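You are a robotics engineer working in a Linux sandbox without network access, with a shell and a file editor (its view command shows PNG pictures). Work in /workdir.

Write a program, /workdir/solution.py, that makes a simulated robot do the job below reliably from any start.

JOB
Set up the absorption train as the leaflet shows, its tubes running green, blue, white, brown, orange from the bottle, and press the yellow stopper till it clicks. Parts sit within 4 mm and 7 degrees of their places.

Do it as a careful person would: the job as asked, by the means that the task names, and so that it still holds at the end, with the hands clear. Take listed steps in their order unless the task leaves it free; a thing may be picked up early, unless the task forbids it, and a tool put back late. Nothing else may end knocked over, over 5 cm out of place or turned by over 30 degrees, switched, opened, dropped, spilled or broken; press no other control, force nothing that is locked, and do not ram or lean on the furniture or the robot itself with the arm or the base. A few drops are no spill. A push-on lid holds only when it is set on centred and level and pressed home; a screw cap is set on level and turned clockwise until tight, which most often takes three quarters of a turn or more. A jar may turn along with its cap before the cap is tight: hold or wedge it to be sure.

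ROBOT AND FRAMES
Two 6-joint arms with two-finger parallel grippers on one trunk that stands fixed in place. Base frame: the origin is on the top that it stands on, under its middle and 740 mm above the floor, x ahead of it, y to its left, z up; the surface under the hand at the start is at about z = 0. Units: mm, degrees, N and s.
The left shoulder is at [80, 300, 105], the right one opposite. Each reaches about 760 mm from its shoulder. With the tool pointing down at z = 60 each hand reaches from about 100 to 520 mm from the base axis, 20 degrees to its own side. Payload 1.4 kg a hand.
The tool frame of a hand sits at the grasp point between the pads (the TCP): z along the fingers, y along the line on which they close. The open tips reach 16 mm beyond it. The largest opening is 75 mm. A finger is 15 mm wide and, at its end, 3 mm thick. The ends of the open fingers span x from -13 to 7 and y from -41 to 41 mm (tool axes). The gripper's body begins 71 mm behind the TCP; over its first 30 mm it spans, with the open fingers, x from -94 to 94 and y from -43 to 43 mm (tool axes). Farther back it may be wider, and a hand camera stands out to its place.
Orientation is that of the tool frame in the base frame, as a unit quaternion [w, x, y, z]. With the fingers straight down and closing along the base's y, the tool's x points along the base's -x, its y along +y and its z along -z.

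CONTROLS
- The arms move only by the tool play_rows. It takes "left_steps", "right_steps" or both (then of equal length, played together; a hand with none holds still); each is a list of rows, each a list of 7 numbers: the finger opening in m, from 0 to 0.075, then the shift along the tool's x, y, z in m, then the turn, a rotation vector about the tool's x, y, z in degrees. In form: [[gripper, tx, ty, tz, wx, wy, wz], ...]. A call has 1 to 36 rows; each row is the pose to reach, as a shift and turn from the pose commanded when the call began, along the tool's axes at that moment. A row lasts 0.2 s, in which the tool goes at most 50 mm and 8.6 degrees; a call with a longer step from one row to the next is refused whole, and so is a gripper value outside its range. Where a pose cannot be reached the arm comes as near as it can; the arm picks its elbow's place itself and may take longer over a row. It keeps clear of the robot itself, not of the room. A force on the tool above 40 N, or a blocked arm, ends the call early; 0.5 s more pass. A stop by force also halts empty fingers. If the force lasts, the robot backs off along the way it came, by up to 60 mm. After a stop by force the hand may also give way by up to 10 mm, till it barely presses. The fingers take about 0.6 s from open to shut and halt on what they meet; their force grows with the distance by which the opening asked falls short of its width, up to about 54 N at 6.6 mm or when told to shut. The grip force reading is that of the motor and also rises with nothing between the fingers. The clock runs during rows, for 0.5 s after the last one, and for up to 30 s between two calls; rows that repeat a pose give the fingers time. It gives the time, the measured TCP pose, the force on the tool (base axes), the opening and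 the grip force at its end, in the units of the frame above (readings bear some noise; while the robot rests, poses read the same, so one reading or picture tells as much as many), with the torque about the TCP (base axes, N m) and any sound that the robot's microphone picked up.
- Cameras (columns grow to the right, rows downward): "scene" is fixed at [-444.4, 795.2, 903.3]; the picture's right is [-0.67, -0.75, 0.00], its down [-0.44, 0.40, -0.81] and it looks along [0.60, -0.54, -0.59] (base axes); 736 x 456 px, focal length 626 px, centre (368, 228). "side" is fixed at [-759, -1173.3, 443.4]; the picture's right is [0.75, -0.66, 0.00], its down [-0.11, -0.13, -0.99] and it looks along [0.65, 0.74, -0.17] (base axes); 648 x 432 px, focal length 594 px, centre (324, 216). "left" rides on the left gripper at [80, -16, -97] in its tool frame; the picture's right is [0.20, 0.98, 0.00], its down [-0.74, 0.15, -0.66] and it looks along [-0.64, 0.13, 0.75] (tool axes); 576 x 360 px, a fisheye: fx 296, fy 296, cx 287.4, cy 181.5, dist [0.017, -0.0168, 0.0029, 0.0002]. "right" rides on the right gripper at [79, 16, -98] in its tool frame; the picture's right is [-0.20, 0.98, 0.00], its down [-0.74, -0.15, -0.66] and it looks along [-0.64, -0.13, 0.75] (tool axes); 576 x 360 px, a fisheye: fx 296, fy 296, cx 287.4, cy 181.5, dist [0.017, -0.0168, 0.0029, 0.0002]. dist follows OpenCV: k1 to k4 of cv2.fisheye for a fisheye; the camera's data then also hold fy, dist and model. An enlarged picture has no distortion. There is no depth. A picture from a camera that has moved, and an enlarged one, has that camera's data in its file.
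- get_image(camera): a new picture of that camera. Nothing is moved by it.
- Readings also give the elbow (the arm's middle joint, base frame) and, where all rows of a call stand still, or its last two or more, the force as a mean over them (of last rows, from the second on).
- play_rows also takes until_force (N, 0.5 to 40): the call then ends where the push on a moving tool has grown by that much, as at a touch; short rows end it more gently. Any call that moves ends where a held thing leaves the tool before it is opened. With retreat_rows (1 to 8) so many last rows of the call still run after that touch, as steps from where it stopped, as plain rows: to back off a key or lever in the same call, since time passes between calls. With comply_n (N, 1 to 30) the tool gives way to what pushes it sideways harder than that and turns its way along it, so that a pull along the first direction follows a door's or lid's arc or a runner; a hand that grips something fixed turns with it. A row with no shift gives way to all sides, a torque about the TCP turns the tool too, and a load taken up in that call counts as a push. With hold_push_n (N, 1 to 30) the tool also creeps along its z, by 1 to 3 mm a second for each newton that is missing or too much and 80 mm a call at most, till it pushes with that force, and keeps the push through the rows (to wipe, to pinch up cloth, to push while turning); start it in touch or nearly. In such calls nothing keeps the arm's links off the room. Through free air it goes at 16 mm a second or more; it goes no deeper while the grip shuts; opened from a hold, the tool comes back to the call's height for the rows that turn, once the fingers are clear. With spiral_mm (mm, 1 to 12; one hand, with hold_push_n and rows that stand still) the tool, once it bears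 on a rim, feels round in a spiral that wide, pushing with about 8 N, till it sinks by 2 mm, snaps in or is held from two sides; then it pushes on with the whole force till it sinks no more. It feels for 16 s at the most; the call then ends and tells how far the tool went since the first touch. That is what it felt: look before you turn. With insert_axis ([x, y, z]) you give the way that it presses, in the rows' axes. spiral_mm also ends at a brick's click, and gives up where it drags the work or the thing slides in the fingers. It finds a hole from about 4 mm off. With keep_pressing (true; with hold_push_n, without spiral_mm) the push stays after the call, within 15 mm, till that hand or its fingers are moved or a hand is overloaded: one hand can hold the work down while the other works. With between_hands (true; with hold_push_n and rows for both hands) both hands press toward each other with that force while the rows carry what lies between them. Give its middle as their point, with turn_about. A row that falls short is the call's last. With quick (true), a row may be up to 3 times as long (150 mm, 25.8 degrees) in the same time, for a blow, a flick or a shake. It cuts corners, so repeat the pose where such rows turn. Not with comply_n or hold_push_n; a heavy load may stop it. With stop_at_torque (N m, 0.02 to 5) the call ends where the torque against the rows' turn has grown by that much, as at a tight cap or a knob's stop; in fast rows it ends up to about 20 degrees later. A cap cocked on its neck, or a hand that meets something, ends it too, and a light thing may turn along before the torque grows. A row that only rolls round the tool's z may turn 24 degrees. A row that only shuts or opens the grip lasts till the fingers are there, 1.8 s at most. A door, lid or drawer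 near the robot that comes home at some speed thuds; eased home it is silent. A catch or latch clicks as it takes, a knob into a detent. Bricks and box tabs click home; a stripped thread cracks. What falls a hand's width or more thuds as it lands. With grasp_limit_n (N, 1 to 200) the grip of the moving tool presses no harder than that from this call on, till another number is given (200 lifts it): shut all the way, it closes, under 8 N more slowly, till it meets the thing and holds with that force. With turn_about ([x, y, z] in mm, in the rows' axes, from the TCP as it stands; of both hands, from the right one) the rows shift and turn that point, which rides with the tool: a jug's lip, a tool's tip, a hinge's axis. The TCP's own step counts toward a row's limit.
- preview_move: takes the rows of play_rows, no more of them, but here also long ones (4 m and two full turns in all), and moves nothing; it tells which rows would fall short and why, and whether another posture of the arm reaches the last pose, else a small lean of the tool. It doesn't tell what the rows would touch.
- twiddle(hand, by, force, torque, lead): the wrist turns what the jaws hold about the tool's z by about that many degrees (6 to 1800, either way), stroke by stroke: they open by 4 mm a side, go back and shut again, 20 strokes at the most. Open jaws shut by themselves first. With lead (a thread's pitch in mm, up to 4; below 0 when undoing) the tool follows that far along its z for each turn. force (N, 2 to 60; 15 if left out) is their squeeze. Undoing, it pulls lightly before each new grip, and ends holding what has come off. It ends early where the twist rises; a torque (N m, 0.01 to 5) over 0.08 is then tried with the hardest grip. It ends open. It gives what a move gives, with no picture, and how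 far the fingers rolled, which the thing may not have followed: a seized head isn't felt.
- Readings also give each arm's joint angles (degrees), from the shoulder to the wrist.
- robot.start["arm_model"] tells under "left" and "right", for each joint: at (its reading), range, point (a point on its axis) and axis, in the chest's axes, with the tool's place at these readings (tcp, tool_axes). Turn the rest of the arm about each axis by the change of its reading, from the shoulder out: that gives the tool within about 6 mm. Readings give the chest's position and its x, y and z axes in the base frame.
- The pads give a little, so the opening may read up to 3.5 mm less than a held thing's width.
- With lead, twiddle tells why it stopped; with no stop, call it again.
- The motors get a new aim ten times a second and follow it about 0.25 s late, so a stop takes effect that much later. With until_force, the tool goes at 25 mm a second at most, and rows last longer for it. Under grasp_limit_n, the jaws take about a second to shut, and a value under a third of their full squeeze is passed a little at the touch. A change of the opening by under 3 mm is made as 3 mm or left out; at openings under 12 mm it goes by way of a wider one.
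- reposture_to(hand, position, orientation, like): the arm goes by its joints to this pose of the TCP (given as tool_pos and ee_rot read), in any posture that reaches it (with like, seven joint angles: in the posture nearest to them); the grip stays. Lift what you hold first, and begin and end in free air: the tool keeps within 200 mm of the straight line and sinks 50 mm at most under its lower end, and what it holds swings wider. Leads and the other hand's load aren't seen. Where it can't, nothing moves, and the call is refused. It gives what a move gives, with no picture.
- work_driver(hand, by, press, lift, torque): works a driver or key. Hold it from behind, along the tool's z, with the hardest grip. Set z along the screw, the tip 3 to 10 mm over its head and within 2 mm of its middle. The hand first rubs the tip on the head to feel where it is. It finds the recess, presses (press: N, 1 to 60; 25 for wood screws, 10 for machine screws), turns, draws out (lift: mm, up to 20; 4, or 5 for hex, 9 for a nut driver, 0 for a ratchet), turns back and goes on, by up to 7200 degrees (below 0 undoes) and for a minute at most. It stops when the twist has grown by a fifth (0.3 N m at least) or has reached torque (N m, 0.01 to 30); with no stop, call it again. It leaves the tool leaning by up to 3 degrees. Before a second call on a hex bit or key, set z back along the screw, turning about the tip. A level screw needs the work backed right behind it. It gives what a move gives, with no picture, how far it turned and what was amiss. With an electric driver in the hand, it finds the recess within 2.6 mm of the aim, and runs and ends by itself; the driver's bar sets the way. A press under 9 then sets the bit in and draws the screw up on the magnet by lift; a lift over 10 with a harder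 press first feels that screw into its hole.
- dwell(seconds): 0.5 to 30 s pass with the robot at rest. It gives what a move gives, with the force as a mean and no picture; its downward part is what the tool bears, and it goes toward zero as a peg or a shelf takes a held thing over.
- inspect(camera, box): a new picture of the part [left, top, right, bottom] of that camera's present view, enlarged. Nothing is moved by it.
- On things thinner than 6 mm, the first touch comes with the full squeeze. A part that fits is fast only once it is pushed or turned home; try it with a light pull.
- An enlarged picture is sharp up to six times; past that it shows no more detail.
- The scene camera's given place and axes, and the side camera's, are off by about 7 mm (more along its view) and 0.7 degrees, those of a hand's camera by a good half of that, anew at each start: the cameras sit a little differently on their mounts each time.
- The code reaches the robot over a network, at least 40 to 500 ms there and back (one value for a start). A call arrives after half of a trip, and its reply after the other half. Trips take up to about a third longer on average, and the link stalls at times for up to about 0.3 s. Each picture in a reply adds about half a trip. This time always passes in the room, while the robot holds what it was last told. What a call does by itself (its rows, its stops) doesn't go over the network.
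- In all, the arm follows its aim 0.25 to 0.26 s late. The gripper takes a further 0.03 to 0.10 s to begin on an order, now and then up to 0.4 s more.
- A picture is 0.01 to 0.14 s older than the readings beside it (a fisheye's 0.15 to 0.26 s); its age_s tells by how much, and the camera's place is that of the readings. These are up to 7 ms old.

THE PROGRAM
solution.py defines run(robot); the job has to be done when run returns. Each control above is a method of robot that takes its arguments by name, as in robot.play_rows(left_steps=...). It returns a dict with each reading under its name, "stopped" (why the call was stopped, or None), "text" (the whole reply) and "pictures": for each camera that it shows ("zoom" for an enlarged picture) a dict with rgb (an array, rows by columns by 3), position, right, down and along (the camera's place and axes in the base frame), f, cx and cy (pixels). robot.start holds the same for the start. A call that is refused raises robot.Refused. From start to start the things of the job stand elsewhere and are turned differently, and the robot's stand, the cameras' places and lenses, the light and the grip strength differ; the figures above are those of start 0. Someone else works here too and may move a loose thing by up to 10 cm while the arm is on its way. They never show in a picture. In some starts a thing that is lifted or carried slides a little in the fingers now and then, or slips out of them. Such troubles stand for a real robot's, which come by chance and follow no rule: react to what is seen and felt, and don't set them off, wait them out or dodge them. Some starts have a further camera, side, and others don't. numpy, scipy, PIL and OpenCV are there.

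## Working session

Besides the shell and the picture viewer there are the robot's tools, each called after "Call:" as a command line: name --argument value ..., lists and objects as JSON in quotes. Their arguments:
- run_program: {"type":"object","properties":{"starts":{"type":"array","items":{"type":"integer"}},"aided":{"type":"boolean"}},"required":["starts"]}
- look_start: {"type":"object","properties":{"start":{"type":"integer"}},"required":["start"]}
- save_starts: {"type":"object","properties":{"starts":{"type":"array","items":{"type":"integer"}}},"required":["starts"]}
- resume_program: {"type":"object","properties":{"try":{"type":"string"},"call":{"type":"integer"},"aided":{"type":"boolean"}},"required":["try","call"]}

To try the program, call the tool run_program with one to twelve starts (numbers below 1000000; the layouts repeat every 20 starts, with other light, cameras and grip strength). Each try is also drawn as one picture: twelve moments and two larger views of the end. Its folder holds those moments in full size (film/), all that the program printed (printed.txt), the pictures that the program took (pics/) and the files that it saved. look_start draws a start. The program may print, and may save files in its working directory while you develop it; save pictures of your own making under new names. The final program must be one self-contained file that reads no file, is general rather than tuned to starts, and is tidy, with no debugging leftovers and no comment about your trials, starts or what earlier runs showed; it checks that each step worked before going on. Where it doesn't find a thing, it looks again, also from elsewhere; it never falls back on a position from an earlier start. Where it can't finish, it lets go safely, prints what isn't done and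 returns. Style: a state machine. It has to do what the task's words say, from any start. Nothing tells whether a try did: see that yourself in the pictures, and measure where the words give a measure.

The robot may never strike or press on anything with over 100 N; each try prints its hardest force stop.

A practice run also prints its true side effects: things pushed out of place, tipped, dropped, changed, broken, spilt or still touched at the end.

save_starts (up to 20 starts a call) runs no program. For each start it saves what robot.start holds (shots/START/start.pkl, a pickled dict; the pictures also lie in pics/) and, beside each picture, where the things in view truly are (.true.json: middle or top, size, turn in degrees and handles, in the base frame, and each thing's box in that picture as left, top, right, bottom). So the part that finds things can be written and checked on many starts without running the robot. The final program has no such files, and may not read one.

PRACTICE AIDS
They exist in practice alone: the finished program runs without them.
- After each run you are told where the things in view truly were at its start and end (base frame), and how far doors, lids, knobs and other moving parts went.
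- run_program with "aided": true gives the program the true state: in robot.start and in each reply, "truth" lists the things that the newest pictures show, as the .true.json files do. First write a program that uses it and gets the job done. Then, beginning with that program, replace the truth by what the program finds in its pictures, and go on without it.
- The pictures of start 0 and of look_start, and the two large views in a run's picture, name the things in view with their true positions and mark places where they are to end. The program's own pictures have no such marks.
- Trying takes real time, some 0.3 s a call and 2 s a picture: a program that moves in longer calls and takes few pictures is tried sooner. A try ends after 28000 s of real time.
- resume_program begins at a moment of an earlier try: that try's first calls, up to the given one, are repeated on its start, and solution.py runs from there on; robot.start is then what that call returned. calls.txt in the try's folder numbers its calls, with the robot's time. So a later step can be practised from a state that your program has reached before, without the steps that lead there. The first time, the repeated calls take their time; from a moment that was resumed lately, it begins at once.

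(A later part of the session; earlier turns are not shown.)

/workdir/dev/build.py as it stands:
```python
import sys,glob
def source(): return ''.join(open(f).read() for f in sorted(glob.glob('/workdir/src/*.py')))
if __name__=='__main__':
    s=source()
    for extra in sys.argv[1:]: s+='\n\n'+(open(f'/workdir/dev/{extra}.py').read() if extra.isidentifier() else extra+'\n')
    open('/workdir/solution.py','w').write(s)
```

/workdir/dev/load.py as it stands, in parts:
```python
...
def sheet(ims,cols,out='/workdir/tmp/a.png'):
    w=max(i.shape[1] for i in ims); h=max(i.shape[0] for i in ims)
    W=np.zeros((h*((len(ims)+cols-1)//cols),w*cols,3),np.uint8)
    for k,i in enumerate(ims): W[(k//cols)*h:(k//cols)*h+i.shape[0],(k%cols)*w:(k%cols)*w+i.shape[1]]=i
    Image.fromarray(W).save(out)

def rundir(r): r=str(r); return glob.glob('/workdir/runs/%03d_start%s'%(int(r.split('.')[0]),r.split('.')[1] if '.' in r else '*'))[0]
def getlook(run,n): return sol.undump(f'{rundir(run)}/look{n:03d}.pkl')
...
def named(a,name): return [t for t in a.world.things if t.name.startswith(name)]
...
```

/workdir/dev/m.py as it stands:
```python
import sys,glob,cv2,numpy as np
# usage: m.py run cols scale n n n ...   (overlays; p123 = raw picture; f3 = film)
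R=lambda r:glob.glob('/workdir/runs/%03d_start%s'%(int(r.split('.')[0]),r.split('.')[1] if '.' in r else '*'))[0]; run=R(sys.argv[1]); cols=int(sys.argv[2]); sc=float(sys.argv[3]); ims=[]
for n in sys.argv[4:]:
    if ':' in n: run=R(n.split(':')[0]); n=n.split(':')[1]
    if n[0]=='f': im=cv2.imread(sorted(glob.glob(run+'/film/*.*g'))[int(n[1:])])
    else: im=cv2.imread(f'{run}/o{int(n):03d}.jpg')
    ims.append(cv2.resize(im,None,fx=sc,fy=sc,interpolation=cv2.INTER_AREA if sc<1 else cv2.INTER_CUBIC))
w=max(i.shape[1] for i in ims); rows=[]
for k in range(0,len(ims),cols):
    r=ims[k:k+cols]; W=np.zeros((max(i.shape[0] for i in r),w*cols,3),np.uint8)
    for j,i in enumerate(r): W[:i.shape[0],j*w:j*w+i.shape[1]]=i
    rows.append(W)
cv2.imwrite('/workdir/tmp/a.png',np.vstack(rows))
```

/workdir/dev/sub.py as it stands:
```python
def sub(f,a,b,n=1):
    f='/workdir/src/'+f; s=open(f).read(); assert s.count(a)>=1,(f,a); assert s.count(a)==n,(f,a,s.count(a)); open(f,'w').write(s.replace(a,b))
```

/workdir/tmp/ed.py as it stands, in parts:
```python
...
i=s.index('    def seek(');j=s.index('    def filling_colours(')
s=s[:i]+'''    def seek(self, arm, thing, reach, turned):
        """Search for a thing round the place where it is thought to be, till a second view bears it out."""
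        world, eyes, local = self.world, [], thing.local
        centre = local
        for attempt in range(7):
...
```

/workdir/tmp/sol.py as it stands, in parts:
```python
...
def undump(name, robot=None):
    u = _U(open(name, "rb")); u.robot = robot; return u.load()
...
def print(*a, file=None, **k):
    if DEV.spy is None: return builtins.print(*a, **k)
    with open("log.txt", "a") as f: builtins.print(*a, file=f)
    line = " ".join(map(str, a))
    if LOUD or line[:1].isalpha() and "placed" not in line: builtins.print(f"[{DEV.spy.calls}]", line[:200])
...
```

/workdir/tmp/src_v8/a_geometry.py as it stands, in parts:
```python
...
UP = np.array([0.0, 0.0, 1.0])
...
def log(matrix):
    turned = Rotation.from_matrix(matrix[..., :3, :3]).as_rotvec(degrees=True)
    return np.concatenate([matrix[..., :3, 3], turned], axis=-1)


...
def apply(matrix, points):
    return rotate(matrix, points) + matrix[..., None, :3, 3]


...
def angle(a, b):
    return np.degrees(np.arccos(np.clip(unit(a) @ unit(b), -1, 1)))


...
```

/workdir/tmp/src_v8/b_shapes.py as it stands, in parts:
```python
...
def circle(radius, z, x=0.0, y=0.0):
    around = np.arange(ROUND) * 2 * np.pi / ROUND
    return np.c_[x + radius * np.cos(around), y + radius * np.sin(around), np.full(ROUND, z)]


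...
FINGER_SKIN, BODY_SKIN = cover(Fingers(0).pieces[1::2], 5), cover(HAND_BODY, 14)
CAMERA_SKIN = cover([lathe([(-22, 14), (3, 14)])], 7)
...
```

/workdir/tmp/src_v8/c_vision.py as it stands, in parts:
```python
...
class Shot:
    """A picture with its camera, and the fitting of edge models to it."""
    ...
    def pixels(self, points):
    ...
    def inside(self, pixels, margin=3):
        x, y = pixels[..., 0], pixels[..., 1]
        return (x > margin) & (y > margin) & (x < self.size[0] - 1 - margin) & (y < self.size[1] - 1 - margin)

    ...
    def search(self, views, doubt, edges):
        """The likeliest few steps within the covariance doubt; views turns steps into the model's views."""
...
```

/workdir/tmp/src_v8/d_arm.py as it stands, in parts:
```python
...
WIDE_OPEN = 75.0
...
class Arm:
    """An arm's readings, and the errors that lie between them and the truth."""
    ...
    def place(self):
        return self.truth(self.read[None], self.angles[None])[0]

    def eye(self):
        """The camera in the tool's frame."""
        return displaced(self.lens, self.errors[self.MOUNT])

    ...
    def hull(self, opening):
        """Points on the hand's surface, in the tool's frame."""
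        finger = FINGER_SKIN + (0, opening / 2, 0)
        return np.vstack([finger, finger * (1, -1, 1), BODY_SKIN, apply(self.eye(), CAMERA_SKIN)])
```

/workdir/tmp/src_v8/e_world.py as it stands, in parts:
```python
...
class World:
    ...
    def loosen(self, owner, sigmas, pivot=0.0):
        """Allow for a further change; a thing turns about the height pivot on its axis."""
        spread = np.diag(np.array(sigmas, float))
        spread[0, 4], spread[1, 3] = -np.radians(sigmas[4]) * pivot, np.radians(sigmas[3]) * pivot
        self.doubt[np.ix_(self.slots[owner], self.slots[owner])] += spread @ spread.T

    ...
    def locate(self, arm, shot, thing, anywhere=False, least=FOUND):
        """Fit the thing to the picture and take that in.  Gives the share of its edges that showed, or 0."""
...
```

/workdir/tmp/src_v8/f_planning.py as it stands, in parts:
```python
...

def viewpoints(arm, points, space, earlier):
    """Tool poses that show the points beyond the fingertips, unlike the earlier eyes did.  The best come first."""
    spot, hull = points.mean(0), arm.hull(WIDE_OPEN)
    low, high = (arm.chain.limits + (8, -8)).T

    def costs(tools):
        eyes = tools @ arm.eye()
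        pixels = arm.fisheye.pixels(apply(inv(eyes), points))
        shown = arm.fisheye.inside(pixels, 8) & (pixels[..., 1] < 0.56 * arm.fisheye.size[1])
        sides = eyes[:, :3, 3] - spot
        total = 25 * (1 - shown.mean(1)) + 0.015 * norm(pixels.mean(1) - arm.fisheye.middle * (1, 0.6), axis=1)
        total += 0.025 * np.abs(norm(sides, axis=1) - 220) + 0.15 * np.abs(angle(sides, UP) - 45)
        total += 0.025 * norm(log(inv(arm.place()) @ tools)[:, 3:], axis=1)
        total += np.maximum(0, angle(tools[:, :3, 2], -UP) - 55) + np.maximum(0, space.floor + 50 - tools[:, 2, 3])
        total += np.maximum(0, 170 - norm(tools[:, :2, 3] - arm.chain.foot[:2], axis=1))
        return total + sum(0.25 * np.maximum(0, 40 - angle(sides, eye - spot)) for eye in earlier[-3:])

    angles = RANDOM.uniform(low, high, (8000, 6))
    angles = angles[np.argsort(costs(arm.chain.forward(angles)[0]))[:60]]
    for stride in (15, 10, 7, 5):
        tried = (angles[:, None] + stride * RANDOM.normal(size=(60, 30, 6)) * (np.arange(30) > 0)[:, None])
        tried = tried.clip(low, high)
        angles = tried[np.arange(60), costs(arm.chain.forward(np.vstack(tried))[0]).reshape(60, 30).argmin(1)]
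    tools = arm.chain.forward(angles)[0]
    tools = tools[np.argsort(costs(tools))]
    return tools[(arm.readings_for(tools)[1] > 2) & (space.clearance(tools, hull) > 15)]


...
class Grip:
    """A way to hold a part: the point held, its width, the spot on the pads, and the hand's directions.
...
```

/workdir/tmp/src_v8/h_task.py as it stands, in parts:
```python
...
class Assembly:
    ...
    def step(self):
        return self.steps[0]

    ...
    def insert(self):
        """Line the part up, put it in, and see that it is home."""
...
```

View /workdir/runs/054_start78/film.png

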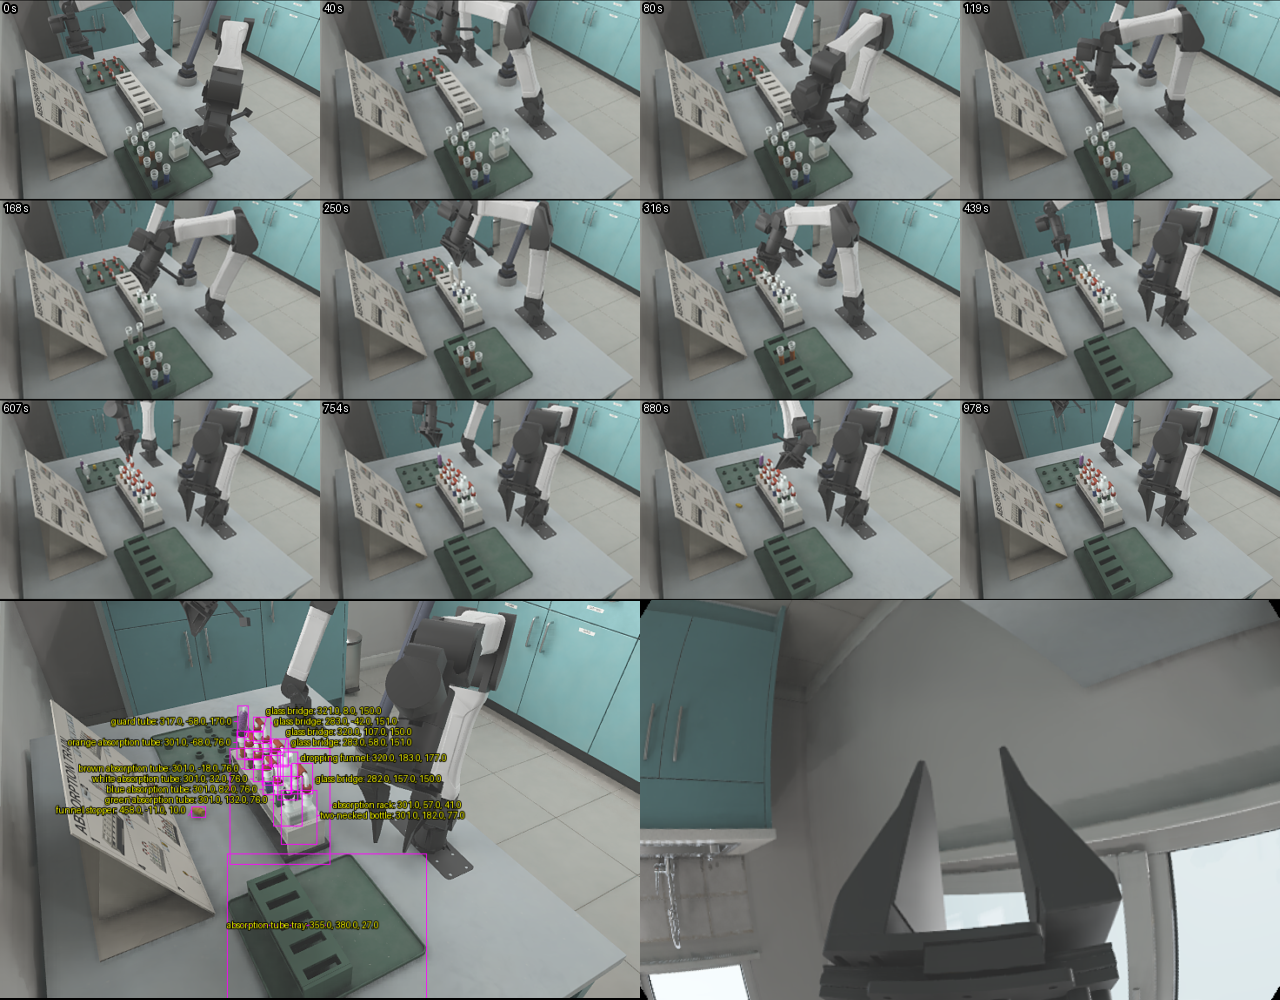

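```bash
cd /workdir && cat > tmp/o6.py <<'E'
import sys; sys.path.insert(0,'/workdir/dev')
from load import *
ims=[]
for f in sorted(glob.glob(rundir('54.78')+'/look*.pkl')):
    n=int(f[-7:-4])
    if n<420: continue
    a,arm,shot=getlook('54.78',n)
    t=named(a,'guard')[0]
    if t.parent is a.tray or t.parent is arm: continue
    a.world.locate(arm,shot,a.rack)
    b=t.local.copy(); a.world.loosen(t,[1,1,1,8,8,0],12)
    r=a.world.locate(arm,shot,t)
    print(n,a.state.name,a.step.part.name if a.steps else '',round(r,2),arm.place()[:3,3],log(inv(b)@t.local))
E
python3 tmp/o6.py; cat dev/replay.py; python3 - <<'E'
import cv2,glob,numpy as np
fs=sorted(glob.glob('/workdir/runs/054_start78/film/*'))
ims=[cv2.imread(f) for f in fs[8:12]]; print(ims[0].shape)
cv2.imwrite('/workdir/tmp/a.png',np.hstack([cv2.resize(i[60:280,150:400],None,fx=2,fy=2,interpolation=cv2.INTER_CUBIC) for i in ims[1:]]))
E
```

```text
424 CHECK guard tube 0.65 [311.89 -64.92 226.27] [ 0.22  1.1   0.31 -0.03 -0.24 -0.  ]
427 APPROACH funnel 0.0 [ 446.12 -207.52  105.19] [ 0.  0.  0. -0. -0. -0.]
431 GRASP funnel 0.0 [ 442.79 -209.88   80.08] [ 0. -0.  0.  0.  0.  0.]
436 LIFT funnel 0.0 [ 445.09 -209.41   98.18] [-0.  0. -0.  0. -0. -0.]
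440 CARRY funnel 0.0 [313.66 178.58 230.85] [ 0.  0.  0.  0.  0. -0.]
443 INSERT funnel 0.0 [312.97 180.9  217.89] [ 0.  0.  0.  0. -0.  0.]
452 INSERT funnel 0.0 [312.09 183.08 196.56] [ 0.  0.  0. -0.  0.  0.]
457 CHECK funnel 0.0 [310.84 183.12 236.  ] [ 0.  0.  0. -0. -0. -0.]
460 APPROACH stopper 0.0 [ 382.56 -320.26   67.45] [0. 0. 0. 0. 0. 0.]
463 GRASP stopper 0.0 [ 382.93 -322.42   38.72] [-0.  0.  0.  0. -0.  0.]
467 LIFT stopper 0.0 [ 382.39 -322.74   63.64] [ 0.  0.  0. -0.  0. -0.]
473 SEARCH stopper 0.7 [ 248.42 -322.51  125.42] [ 0.52  0.08 -0.31 -1.02 -1.74 -0.04]
476 SEARCH stopper 0.74 [301.14  97.14 255.97] [-0.25  1.24  0.5  -0.34 -1.16 -0.  ]
479 SEARCH stopper 0.0 [ 324.46 -327.54   94.77] [ 0.  0.  0. -0. -0. -0.]
482 APPROACH stopper 0.0 [ 379.82 -321.29   68.43] [0. 0. 0. 0. 0. 0.]
485 SEARCH stopper 0.0 [ 302.94 -322.62   99.59] [ 0.  0.  0.  0. -0. -0.]
488 SEARCH stopper 0.0 [219.07  71.28 112.28] [ 0. -0.  0. -0.  0. -0.]
491 SEARCH stopper 0.0 [251.56 148.62 253.51] [ 0.  0.  0. -0.  0.  0.]
494 SEARCH stopper 0.0 [ 342.17 -302.87  104.47] [ 0.  0.  0.  0. -0.  0.]
497 APPROACH stopper 0.0 [ 382.68 -323.2    68.23] [-0. -0.  0.  0. -0.  0.]
500 SEARCH stopper 0.0 [ 272.74 -300.89  117.89] [ 0. -0.  0.  0.  0. -0.]
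503 SEARCH stopper 0.0 [208.68   9.32 182.24] [-0.  0.  0.  0.  0. -0.]
506 SEARCH stopper 0.65 [286.37 115.86 248.34] [ 0.59  1.03  0.63 -1.66 -2.84 -0.01]
509 SEARCH stopper 0.0 [ 338.2  -337.    109.21] [0. 0. 0. 0. 0. 0.]
512 APPROACH stopper 0.0 [ 380.86 -322.44   70.45] [ 0.  0.  0. -0.  0.  0.]
515 SEARCH stopper 0.0 [ 347.72 -339.74  112.93] [-0. -0.  0. -0.  0. -0.]
518 SEARCH stopper 0.74 [336.52 -81.9  173.18] [  1.22   1.33   1.33   5.55 -12.73   0.06]
521 SEARCH stopper 0.0 [249.67 140.84 258.24] [ 0.  0.  0. -0.  0.  0.]
524 SEARCH stopper 0.0 [ 322.33 -337.3   104.13] [-0.  0.  0.  0.  0.  0.]
527 APPROACH stopper 0.0 [ 378.42 -321.49   66.58] [-0.  0.  0.  0. -0.  0.]
530 SEARCH stopper 0.0 [ 352.7 -353.1  133.3] [ 0. -0. -0.  0. -0.  0.]
533 SEARCH stopper 0.0 [234.28 -53.02 126.09] [ 0. -0.  0.  0. -0.  0.]
536 SEARCH stopper 0.0 [278.49  93.03 258.63] [-0.  0.  0. -0.  0.  0.]
540 SEARCH stopper 0.65 [ 330.5  -421.52  115.22] [-0.44  1.75 -0.07  3.32  1.56 -0.  ]
544 APPROACH stopper 0.0 [ 382.5  -324.43   70.33] [-0.  0.  0. -0. -0.  0.]
547 SEARCH stopper 0.74 [ 259.11 -223.78  126.11] [  2.06   0.46  -0.66   3.73 -11.68  -0.01]
550 SEARCH stopper 0.0 [220.06  61.08 134.41] [-0.  0.  0.  0. -0.  0.]
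553 SEARCH stopper 0.61 [267.91 142.49 258.94] [ 1.36  1.21 -0.46  2.15 -9.93 -0.06]
556 SEARCH stopper 0.0 [ 345.82 -350.44  117.96] [ 0. -0.  0. -0. -0.  0.]
559 APPROACH stopper 0.0 [ 380.59 -320.88   70.1 ] [-0.  0.  0. -0. -0. -0.]
562 SEARCH stopper 0.0 [ 298.08 -265.44  109.3 ] [0. 0. 0. 0. 0. 0.]
565 SEARCH stopper 0.0 [215.11 -31.63 159.7 ] [ 0.  0.  0.  0. -0.  0.]
568 SEARCH stopper 0.0 [299.31 111.57 280.13] [ 0.  0.  0. -0. -0. -0.]
571 SEARCH stopper 0.0 [ 346.84 -347.58  107.28] [-0.  0.  0.  0. -0. -0.]
574 APPROACH stopper 0.0 [ 380.45 -322.29   67.18] [-0. -0.  0. -0. -0.  0.]
exec(open('/workdir/dev/load.py').read())
def picture(run,n):
    f=glob.glob(f'{rundir(run)}/pics/{n:03d}_*.png')[0]; d=json.load(open(f[:-3]+'json')); d['rgb']=np.array(Image.open(f).convert('RGB')); return Shot(d)
def goto(a,arm,shot):
    arm.read=shot.place@inv(arm.lens); arm.angles=arm.chain.solve(arm.read[None])[0][0]; a.world.arm_moved(arm)
(400, 640, 3)
```

View /workdir/tmp/a.png

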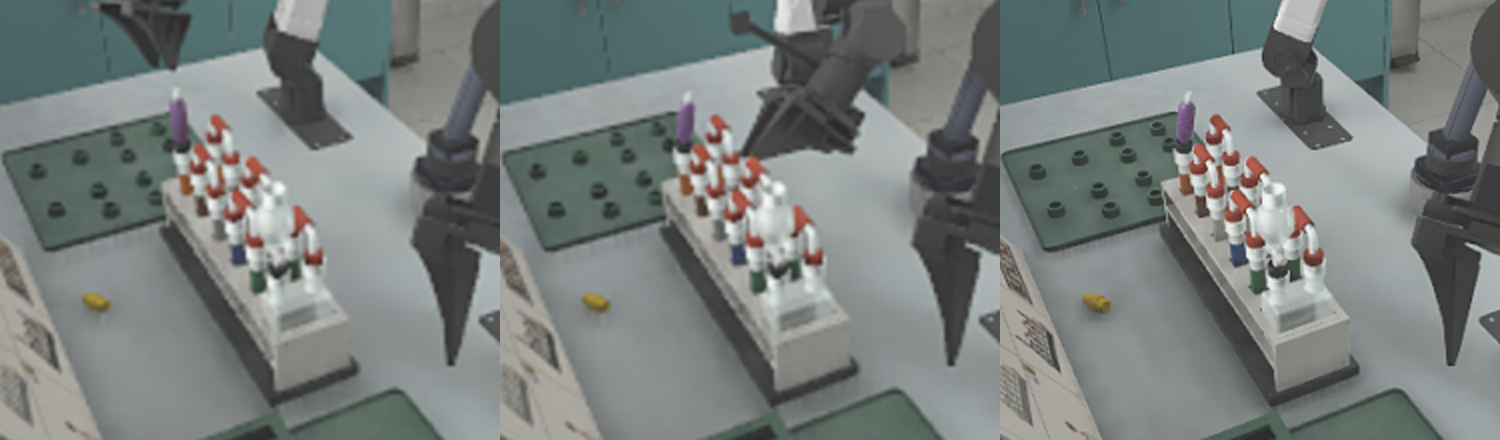

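```bash
cd /workdir && for d in runs/04[79]_* runs/05[34]_*; do awk -v d=$d '/== grasp stopper/{g=1} g&&/grasp_limit/{for(i=1;i<=NF;i++) if($i=="w") printf "%s ", $(i+1); g=0} END{print d}' $d/log.txt; done | column -c 160; sed -n '/(516) r/,/\[518\] r rack/p' runs/054_start78/log.txt | cut -c1-150;  grep -B3 "(516) r" runs/054_start78/log.txt | cut -c1-150; python3 dev/m.py 54.78 3 0.9 463 467 518; grep -l "left the tool" runs/*/log.txt | while read f; do echo $f; awk '/^== /{s=$2" "$3" "$4} /left the/{print "    ", s, substr($0,1,60)}' $f; done
```

```text
  (516) r n=15 at [336.7 -81.4 172.3] lag [-2.6 -2.8 -1.  -0.3  0.3 -0.2] F [1.3 0.  0. ] w 32.0 g 0.1   
  (517) r n=1 at [336.6 -81.3 172.2] lag [-2.7 -2.7 -1.1 -0.4  0.5 -0.2] F [0.7 0.3 0.3] w 32.0 g 0.0   
    [518] r fingers 0.85 d=[ 0. -0. -0. -0. -0. -0.]
    [518] r rack 0.66 d=[-1.  -1.4 -0.3 -0.5  0.2  0. ]
    [515] r fingers 0.67 d=[-0.  0. -0. -0.  0. -0.]
    [515] r tray 0.84 d=[-0.2 -1.1  0.2 -0.2 -0.1  0.2]
  way 22 2 0.6s [22.   2.2]
  (516) r n=15 at [336.7 -81.4 172.3] lag [-2.6 -2.8 -1.  -0.3  0.3 -0.2] F [1.3 0.  0. ] w 32.0 g 0.1   
runs/027_start1/log.txt
     lift blue tube   (82) l n=6 at [370.1 477.5 160.2] lag [ -0.4   0.2 -21.8  
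runs/032_start12/log.txt
     lift blue tube   (115) l n=7 at [379.6 532.1 174.7] lag [  0.7   0.4 -10.4 
runs/036_start21/log.txt
     lift green tube   (88) l n=7 at [379.3 334.5 179.2] lag [-1.  -1.2 -5.5  0.5
runs/036_start22/log.txt
     lift blue tube   (116) l n=7 at [387.1 489.1 168.9] lag [  0.5   0.8 -13.1 
runs/036_start28/log.txt
     approach green tube   (79) l n=17 at [282.1 235.4 153.7] lag [-5.5 -3.6  1.9 -1.
runs/037_start29/log.txt
     lift brown tube   (191) l n=7 at [374.2 539.7 178.5] lag [-0.4 -0.9 -3.7  0.
runs/044_start33/log.txt
     lift brown tube   (181) l n=7 at [372.1 430.4 174.1] lag [ -0.6  -0.6 -10.  
runs/044_start40/log.txt
     lift brown tube   (173) l n=7 at [372.8 436.3 174.6] lag [-0.5 -1.2 -9.8  0.
runs/047_start61/log.txt
     lift orange tube   (208) l n=7 at [378.6 382.2 165.2] lag [ -1.3   0.3 -18.5 
runs/049_start67/log.txt
     lift blue tube   (115) l n=7 at [333.1 570.  172.9] lag [ -0.   -0.1 -11.9 
runs/054_start78/log.txt
     carry stopper call   (468) r n=29 at [333.6 156.  291. ] lag [ 24.8 -21.4  10. 
runs/054_start80/log.txt
     lift bottle call   (49) l n=6 at [271.5 386.9 137. ] lag [-0.9 -0.2 -1.4  0.2
     lift green tube   (102) l n=7 at [373.1 344.9 175.8] lag [-0.9 -0.2 -7.5  0.
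runs/054_start82/log.txt
     lift bottle call   (52) l n=6 at [284.5 394.9 133.2] lag [-1.4 -0.6 -4.5 -0.1bash: column: command not found
```

View /workdir/tmp/a.png

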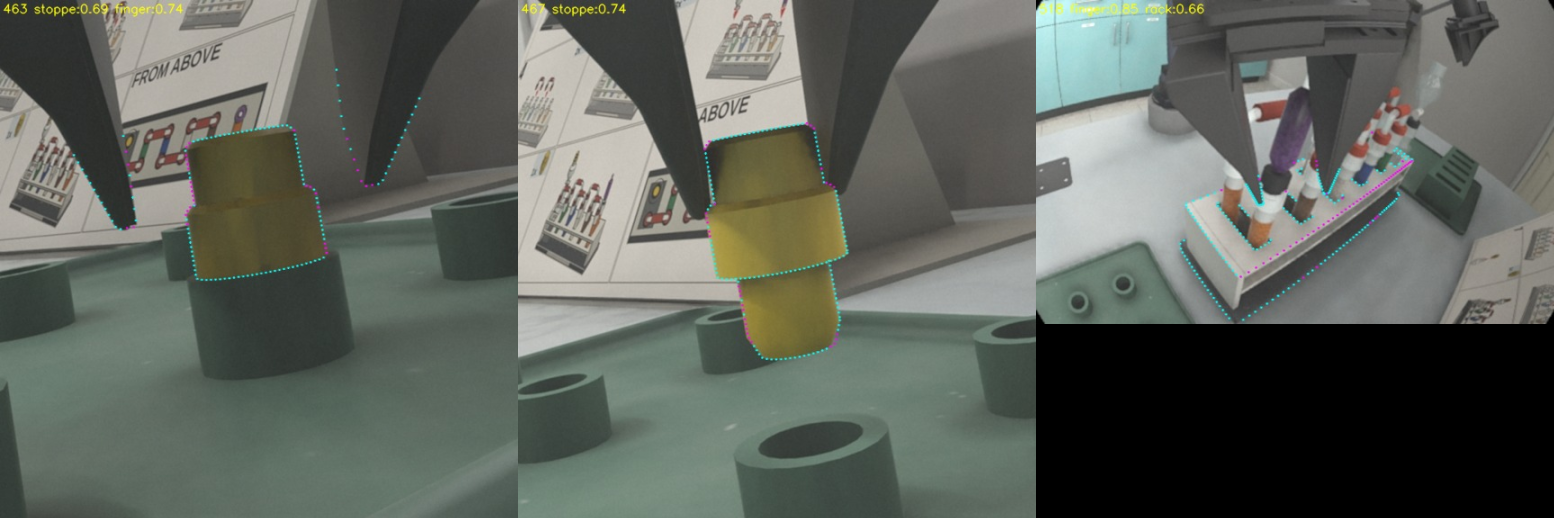

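```bash
cd /workdir && cat > tmp/o7.py <<'E'
import sys; sys.path.insert(0,'/workdir/dev')
from load import *
import re
for d in sorted(glob.glob('runs/04[79]_*')+glob.glob('runs/05[34]_*')):
    t=open(d+'/log.txt').read()
    m=re.search(r'== lift stopper call (\d+)(.*?)== carry stopper call (\d+)(.*?)(== release|== retry)',t,re.S)
    if not m: continue
    ws=re.findall(r' w ([\d.]+) ',m[2]+m[4]); ds=re.findall(r'stopper ([\d.]+) d=\[(.*)\]',m[4])
    try: a,_=undump(f'{d}/state{int(m[3]):03d}.pkl')
    except Exception as e: print(d,ws[0],ws[-1]); continue
    L=a.step.part.local; p=apply(L,np.array([[0,0,25.]]))[0]
    print(d[5:],ws[0],ws[-1],'pt',p.round(1),'tilt %.0f'%angle(L[:3,2],-UP),ds[0] if ds else '')
E
python3 tmp/o7.py
```

```text
047_start54 17.5 17.5 pt [ 1.2 -0.1  8.2] tilt 56 ('0.83', ' 0.1  0.  -0.   0.  -0.2  0.2')
047_start55 17.4 17.4 pt [1.5 0.3 8.8] tilt 57 ('0.85', ' 0.1  0.1 -0.   0.1 -0.2 -0.3')
047_start57 17.5 17.5 pt [ 1.1 -0.2  9.8] tilt 47 ('0.75', ' 0.2  0.2  0.   0.4 -0.3  0.1')
047_start58 17.4 17.4 pt [ 1.5 -0.1  8.8] tilt 54 ('0.78', '-0.1  0.1  0.   0.2  0.2 -0.4')
047_start59 14.5 14.5 pt [ 6.6  0.1 11.1] tilt 54 ('0.81', ' 1.   0.8 -0.1  0.5 -0.5  0. ')
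047_start61 17.6 17.6 pt [ 0.3 -0.3  9.7] tilt 56 ('0.86', ' 0.1  0.2  0.   0.3 -0.2  0.7')
049_start62 17.4 17.4 pt [ 2.6 -0.1  8.9] tilt 56 ('0.80', '-0.3  0.2  0.1  0.2  0.3  0.3')
049_start63 17.5 17.5 pt [ 2.5  0.  10.2] tilt 56 ('0.82', '-0.1  0.1 -0.  -0.1 -0.1 -0.6')
049_start64 17.4 17.4 pt [ 2.2 -0.1  9. ] tilt 54 ('0.80', '-0.   0.1  0.   0.1  0.1 -0.6')
049_start65 17.4 17.4 pt [ 1.3 -0.2  9.3] tilt 47 ('0.78', ' 0.3  0.2 -0.   0.2 -0.4 -0.9')
049_start66 17.3 17.3 pt [2.3 0.1 8.4] tilt 47 ('0.82', ' 0.1  0.1 -0.   0.1 -0.2  0.3')
049_start67 17.5 17.5 pt [1.5 0.2 9.5] tilt 46 ('0.76', ' 0.2  0.  -0.   0.  -0.3  0.1')
049_start68 17.4 17.4 pt [3.  0.1 8.5] tilt 38 ('0.72', '-0.   0.1 -0.1 -0.   0.  -0.1')
049_start69 17.5 17.5 pt [2.1 0.  8.9] tilt 47 ('0.82', ' 0.2  0.1 -0.   0.2 -0.3 -0.1')
049_start70 17.4 17.4 pt [ 2.2 -0.1  8.1] tilt 54 ('0.85', '-0.2 -0.  -0.  -0.3  0.1 -0.1')
049_start71 17.4 17.4 pt [ 2.9 -0.1 11.3] tilt 44 ('0.82', ' 0.   0.2 -0.   0.1  0.  -0. ')
049_start73 17.5 17.5 pt [1.5 0.2 7.6] tilt 53 ('0.78', '-0.   0.1 -0.  -0.  -0.2  0.2')
049_start76 17.1 17.1 pt [ 3.1 -0.2  9.7] tilt 46 ('0.84', '-0.1  0.  -0.   0.1  0.1 -0.1')
053_start86 17.6 17.4 pt [1.4 0.1 8.2] tilt 49 ('0.72', ' 0.   0.1  0.   0.2 -0.   0.1')
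053_start88 17.6 17.6 pt [ 2.3 -0.1  7.6] tilt 36 ('0.75', ' 0.  -0.   0.  -0.1 -0.1  0.2')
053_start89 17.3 17.3 pt [3.2 0.  8.1] tilt 47 ('0.84', ' 0.4  0.6 -0.1  0.6 -0.4  0. ')
054_start128 17.4 17.4 pt [ 2.6 -0.1  8.4] tilt 35 ('0.75', '-0.2  0.5 -0.5 -0.1 -0.7  0.4')
054_start74 17.5 17.5 pt [ 0.6 -0.   8.2] tilt 57 ('0.84', ' 0.   0.1  0.  -0.  -0.1  0.8')
054_start75 17.4 17.4 pt [ 3.1  0.  10.1] tilt 54 ('0.84', ' 0.   0.1 -0.  -0.  -0.2  0.6')
054_start77 17.6 17.6 pt [ 2.2 -0.1  9.7] tilt 46 ('0.77', ' 0.2  0.2  0.   0.5 -0.4 -0.5')
054_start78 17.0 0.0 pt [3.8 0.1 9.8] tilt 54 
054_start79 17.5 17.5 pt [-0.5 -0.2  5.7] tilt 53 ('0.81', ' 0.6  0.4  0.2  0.4 -0.8  0.4')
054_start80 14.2 14.2 pt [6.7 0.  8.6] tilt 60 ('0.86', '-0.3  0.4  0.1  0.6  0.4 -0.3')
054_start81 17.3 17.3 pt [3.  0.  8.8] tilt 56 ('0.86', '-0.1  0.1 -0.   0.   0.  -0.1')
054_start82 17.5 17.5 pt [ 1.5 -0.1  8.6] tilt 57 ('0.85', ' 0.1 -0.  -0.   0.  -0.2 -0.1')
054_start83 17.4 17.4 pt [ 1.7 -0.1  9.1] tilt 54 ('0.83', '-0.   0.1 -0.  -0.   0.  -0.3')
054_start84 16.8 16.8 pt [ 3.3 -0.1  9.1] tilt 52 ('0.83', ' 0.1  0.2 -0.1  0.3 -0.2 -0.5')
054_start85 17.4 17.4 pt [ 1.7 -0.1  8.8] tilt 46 ('0.84', '-0.1  0.1 -0.   0.1  0.   0.1')
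```

```bash
cd /workdir && grep -h "STOPPER: \[" tmp/src_v*/f_planning.py; cat > tmp/o8.py <<'E'
import sys; sys.path.insert(0,'/workdir/dev')
from load import *
import re
for d in sorted(glob.glob('runs/04[479]_*')+glob.glob('runs/05[34]_*')):
    t=open(d+'/log.txt').read()
    m=re.search(r'grasp az (\S+) tilt (\S+) point[^\n]*\n== grasp stopper call \d+((?:(?!== ).)*)== press stopper call (\d+)(.*?)(== release|== retry)',t,re.S)
    if not m: continue
    ws=re.findall(r' at \[(.*?)\].* F \[(.*?)\] w ([\d.]+) ',m[5]); z=[float(w[0].split()[2]) for w in ws]
    print(d[5:],m[1],m[2],'n',len(ws),'w',ws[0][2],ws[-1][2],'dz %.1f'%(min(z)-z[0]),'F',ws[-2][1])
E
python3 tmp/o8.py
```

```text
    STOPPER: [Grip((0, 0, 27), 16, (1, 0, 11), AROUND, np.arange(30, 66, 2.5))],
    STOPPER: [Grip((0, 0, 27), 16, (1, 0, 11), AROUND, np.arange(30, 66, 2.5))],
    STOPPER: [Grip((0, 0, 27), 16, (1, 0, 11), AROUND, np.arange(30, 66, 2.5))],
    STOPPER: [Grip((0, 0, 27), 16, (1, 0, 11), AROUND, np.arange(30, 66, 2.5))],
    STOPPER: [Grip((0, 0, 27), 16, (1, 0, 11), AROUND, np.arange(30, 66, 2.5))],
    STOPPER: [Grip((0, 0, 27), 16, (1, 0, 11), AROUND, np.arange(30, 66, 2.5))],
    STOPPER: [Grip((0, 0, 25), 16, (3, 0, 9), AROUND, np.arange(30, 66, 2.5))],
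    STOPPER: [Grip((0, 0, 25), 16, (3, 0, 9), AROUND, np.arange(30, 66, 2.5))],
044_start33 -42 35 n 9 w 17.4 17.4 dz -9.0 F -0.6 -0.2 19.1
044_start34 -1 35 n 10 w 17.2 17.2 dz -7.5 F  0.9  0.5 18.8
044_start35 -32 35 n 10 w 17.0 17.0 dz -8.0 F  0.4 -0.3 18.4
044_start37 -10 42 n 9 w 14.6 14.6 dz -7.3 F -1.8 -0.4 17.6
044_start38 -36 35 n 10 w 17.3 17.3 dz -8.3 F  0.3 -0.4 19.1
044_start40 -10 35 n 10 w 17.3 17.3 dz -6.9 F  0.9  0.7 20.3
044_start41 -12 33 n 9 w 17.6 17.6 dz -5.9 F -0.4 -0.9 18.4
044_start42 -30 35 n 10 w 17.5 17.5 dz -7.4 F -1.   1.  19.1
044_start43 -19 37 n 10 w 17.2 17.2 dz -8.0 F  0.3  0.4 20.6
047_start54 -9 33 n 10 w 17.5 17.5 dz -7.4 F  0.  -0.7 19.2
047_start55 -38 35 n 9 w 17.4 17.4 dz -6.2 F  0.3  0.5 18.3
047_start57 5 50 n 8 w 17.2 17.2 dz -5.5 F -1.6 -2.  17.4
047_start58 -46 35 n 9 w 17.4 17.4 dz -6.0 F -0.3  0.1 18.3
047_start59 -44 38 n 9 w 17.5 17.5 dz -7.8 F -0.9  0.8 18.3
047_start61 -3 33 n 10 w 17.4 17.4 dz -8.6 F -0.3  0.2 19.6
049_start62 -8 35 n 10 w 17.4 17.4 dz -8.1 F  0.1 -1.1 19.6
049_start63 -11 37 n 9 w 17.5 17.5 dz -5.9 F  0.9  0.1 17.6
049_start64 15 55 n 10 w 17.4 17.4 dz -8.8 F -0.5 -1.9 20. 
049_start65 -39 35 n 9 w 17.4 17.4 dz -5.9 F  0.   0.4 18.2
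049_start66 -56 51 n 9 w 17.3 17.3 dz -5.5 F -1.3 -0.3 18.8
049_start67 -37 46 n 10 w 17.5 17.5 dz -5.9 F  0.3 -0.3 18.9
049_start68 -47 35 n 10 w 17.4 17.4 dz -7.5 F  1.  -1.  19.6
049_start69 -8 33 n 10 w 17.5 17.5 dz -6.9 F  1.  -0.3 19.1
049_start70 -43 35 n 10 w 17.4 17.4 dz -8.4 F  0.3  1.1 19.3
049_start71 -35 60 n 10 w 17.4 17.4 dz -5.5 F -0.5  0.  19.3
049_start73 -35 32 n 10 w 17.5 17.5 dz -8.9 F  0.  -0.4 20.4
049_start76 -4 35 n 9 w 17.4 17.4 dz -6.3 F -0.6  1.1 17.7
053_start86 -60 54 n 9 w 17.3 17.3 dz -5.9 F  0.   0.9 18.2
053_start88 -47 35 n 10 w 17.6 17.6 dz -7.4 F  0.4  0.4 19.4
053_start89 -10 33 n 10 w 17.3 17.3 dz -6.8 F  1.  -0.3 20.3
054_start128 -47 36 n 10 w 17.4 17.4 dz -7.6 F -0.5  1.1 19.3
054_start74 -15 33 n 10 w 17.5 17.5 dz -7.5 F -0.2  0.7 19.6
054_start75 -39 36 n 10 w 17.4 17.4 dz -8.1 F  0.2  0.6 19.1
054_start77 -40 36 n 9 w 17.6 17.6 dz -8.3 F  0.6 -0.6 18.1
054_start79 -64 45 n 10 w 17.3 17.3 dz -8.2 F  0.3  1.1 19. 
054_start80 -11 35 n 9 w 17.3 17.3 dz -5.6 F -0.1  0.2 17.5
054_start81 -49 37 n 9 w 17.3 17.3 dz -6.3 F  0.2 -0.1 18.4
054_start82 -23 34 n 10 w 17.5 17.5 dz -6.9 F -0.3 -0.1 18.3
054_start83 -12 38 n 10 w 17.4 17.4 dz -7.6 F -0.9 -0.2 19.3
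054_start84 -70 54 n 9 w 17.2 17.2 dz -6.3 F  0.6  0.2 17.9
054_start85 -37 35 n 10 w 17.4 17.4 dz -7.8 F -0.1  0.  18.6
```

```bash
cd /workdir && cat > tmp/o9.py <<'E'
import sys; sys.path.insert(0,'/workdir/dev')
from load import *
ims=[]
for i in (0,1,2,3,4,5):
    st=pickle.load(open(f'/workdir/shots/{i}/start.pkl','rb'))
    for cam in ('scene','side'):
        if cam not in st['pictures']: continue
        sh=Shot(st['pictures'][cam])
        for side in ('left','right'):
            arm=Arm(st,side); P=apply(inv(sh.place)@arm.place(),arm.hull(75)); u=sh.pixels(P)
            c=u.mean(0); r=55
            if not sh.inside(c,r): continue
            x0,y0=(c-r).astype(int); im=cv2.resize(sh.rgb[y0:y0+2*r,x0:x0+2*r],None,fx=3.5,fy=3.5,interpolation=cv2.INTER_CUBIC); im=np.uint8(255*(im/255)**0.6)
            for p in u[::3]: cv2.circle(im,tuple(int(v) for v in (p-(x0,y0)+.5)*3.5),0,(255,255,0),-1)
            ims.append(im)
print(len(ims)); sheet(ims[:8],4)
E
python3 tmp/o9.py
```

```text
24
```

View /workdir/tmp/a.png

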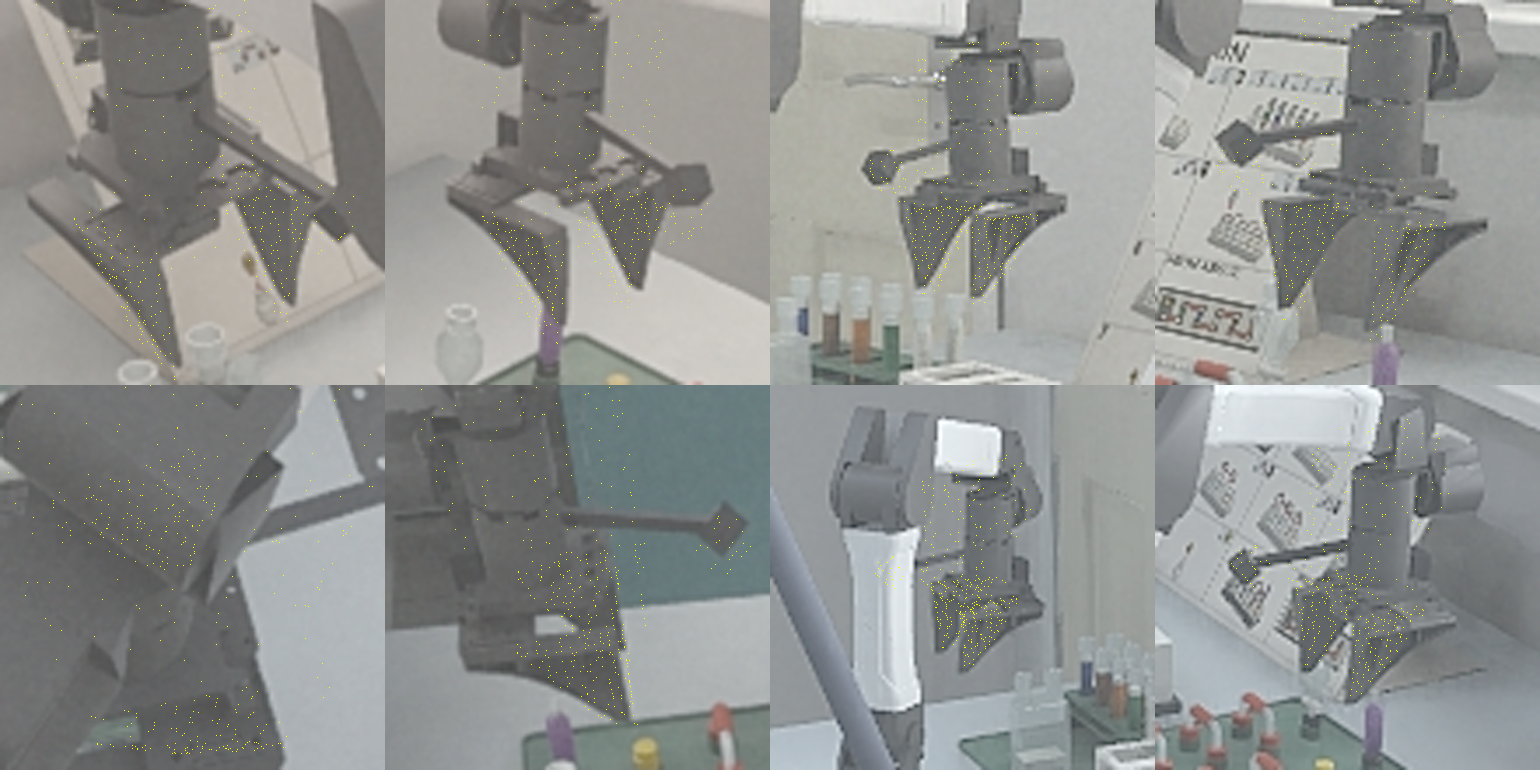

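```bash
cd /workdir && python3 - <<'E'
import sys
sys.path.insert(0,'dev')
from sub import sub
sub('f_planning.py', '''def viewpoints(arm, points, space, earlier):
    """Tool poses that show the points beyond the fingertips, unlike the earlier eyes did.  The best come first."""
    spot, hull = points.mean(0), arm.hull(WIDE_OPEN)
''', '''def viewpoints(arm, points, space, earlier):
    """Tool poses that show the points beyond the fingertips, unlike the earlier eyes did.  The best come first."""
    spot, hull = points.mean(0), arm.hull(arm.opening)
''')
sub('f_planning.py', "STOPPER: [Grip((0, 0, 25), 16, (3, 0, 9),", "STOPPER: [Grip((0, 0, 23), 18, (2, 0, 10),")
sub('d_arm.py', '''        finger = FINGER_SKIN + (0, opening / 2, 0)
        return np.vstack([finger, finger * (1, -1, 1), BODY_SKIN, apply(self.eye(), CAMERA_SKIN)])
''', '''        finger, camera = FINGER_SKIN + (0, opening / 2, 0), apply(self.eye(), CAMERA_SKIN)
        stalk = np.linspace(camera.mean(0), (25, 0, -135), 12)
        return np.vstack([finger, finger * (1, -1, 1), BODY_SKIN, camera, stalk])
''')
E
(python3 dev/dry.py 0 1 2 3 4 5 6 7 8 9 > tmp/s1.txt & sleep 3; python3 dev/dry.py 10 11 12 13 14 15 16 17 18 19 > tmp/s2.txt; wait); cat tmp/s1.txt tmp/s2.txt
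```

```text
 0 b:l   2> -2 t13 c-7 | g:r  90> 88 t35 c10 | f:r  60> 58 t50 c12 | s:r  60> 58 t55 c11 | s:l -17>-17 t30 c18
 1 b:l   1> -4 t13 c-7 | g:r -88> 86 t38 c11 | f:r  62> 56 t50 c12 | s:r  70> 63 t55 c13 | s:l -19>-19 t30 c18
 2 b:l  -3> -2 t13 c-7 | g:r  90> 88 t35 c 9 | f:r  68> 66 t50 c10 | s:r  68> 66 t55 c 9 | s:l -40>-40 t33 c18
 3 b:l  -4> -3 t13 c-7 | g:r -90> 87 t35 c10 | f:r  60> 57 t45 c 9 | s:r  68> 65 t55 c 8 | s:l -18>-18 t35 c19
 4 b:l   2>  0 t13 c-7 | g:r -90> 90 t35 c10 | f:r  60> 60 t45 c 8 | s:r  68> 68 t53 c 8 | s:l -15>-15 t38 c19
 5 b:l   0> -2 t10 c-7 | g:r -90> 88 t35 c10 | f:r  60> 58 t40 c 4 | s:r  52> 50 t48 c 7 | s:l -54>-54 t35 c18
 6 b:l   2> -4 t13 c-7 | f:l -60>-64 t40 c 6 | s:l -52>-56 t48 c 7 | s:l -49>-49 t45 c18
 7 b:l  -2> -6 t13 c-7 | f:l -37>-43 t30 c 5 | s:l -30>-36 t43 c 7 | s:l  32> 32 t48 c18
 8 b:l -88>-86 t 5 c 3 | o:l -50>-49 t35 c11 | g:r -90> 94 t35 c12 | b:r 102>106 t28 c18 | f:r  45> 49 t30 c 3 | s:r  60> 64 t38 c 6 | s:l -41>-41 t35 c18
 9 b:l   0> -1 t10 c-8 | b:r  88> 89 t55 c 8 | f:l -47>-46 t40 c 6 | s:l -47>-46 t45 c 7 | s:l -16>-16 t33 c16
10 b:l   3>  4 t13 c-7 | g:r  90> 94 t35 c 9 | f:r  75> 79 t50 c11 | s:r  60> 64 t55 c 9 | s:l -41>-41 t33 c17
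11 b:l   0>  4 t15 c-7 | f:l -37>-33 t30 c 5 | s:l -30>-26 t43 c 7 | s:l -34>-34 t58 c19
12 b:l   1>  0 t10 c-7 | f:l -37>-37 t45 c10 | s:l -60>-60 t53 c 8 | s:l -22>-22 t33 c16
13 b:l   0>  2 t13 c-7 | g:r  90> 92 t35 c 9 | f:r  60> 62 t45 c10 | s:r  68> 70 t55 c 8 | s:l -43>-43 t33 c17
14 b:l   3> -2 t13 c-7 | g:r -90> 88 t38 c12 | f:r  68> 66 t50 c12 | s:r  60> 58 t55 c15 | s:l -17>-17 t30 c18
15 b:l   2>  6 t13 c-7 | g:r -90> 96 t39 c11 | f:r  60> 66 t50 c11 | s:r  53> 58 t55 c 9 | s:l  -9> -9 t33 c18
16 b:l  -1> -2 t10 c-7 | b:r  90> 88 t56 c13 | f:l -45>-47 t40 c 6 | s:l -37>-39 t45 c 7 | s:l  13> 13 t35 c16
17 b:l  -3>  4 t 8 c-6 | g:r -90> 94 t35 c10 | f:r  60> 64 t40 c 4 | s:r  52> 56 t45 c 7 | s:l -41>-41 t33 c18
18 b:l   0>  0 t13 c-7 | g:r  90> 90 t35 c 9 | f:r  60> 60 t50 c10 | s:r  68> 68 t55 c 8 | s:l  -7> -7 t33 c18
19 b:l  -1>  1 t13 c-7 | f:r  68> 68 t50 c10 | s:r  61> 61 t55 c10 | s:l -14>-14 t33 c18
```

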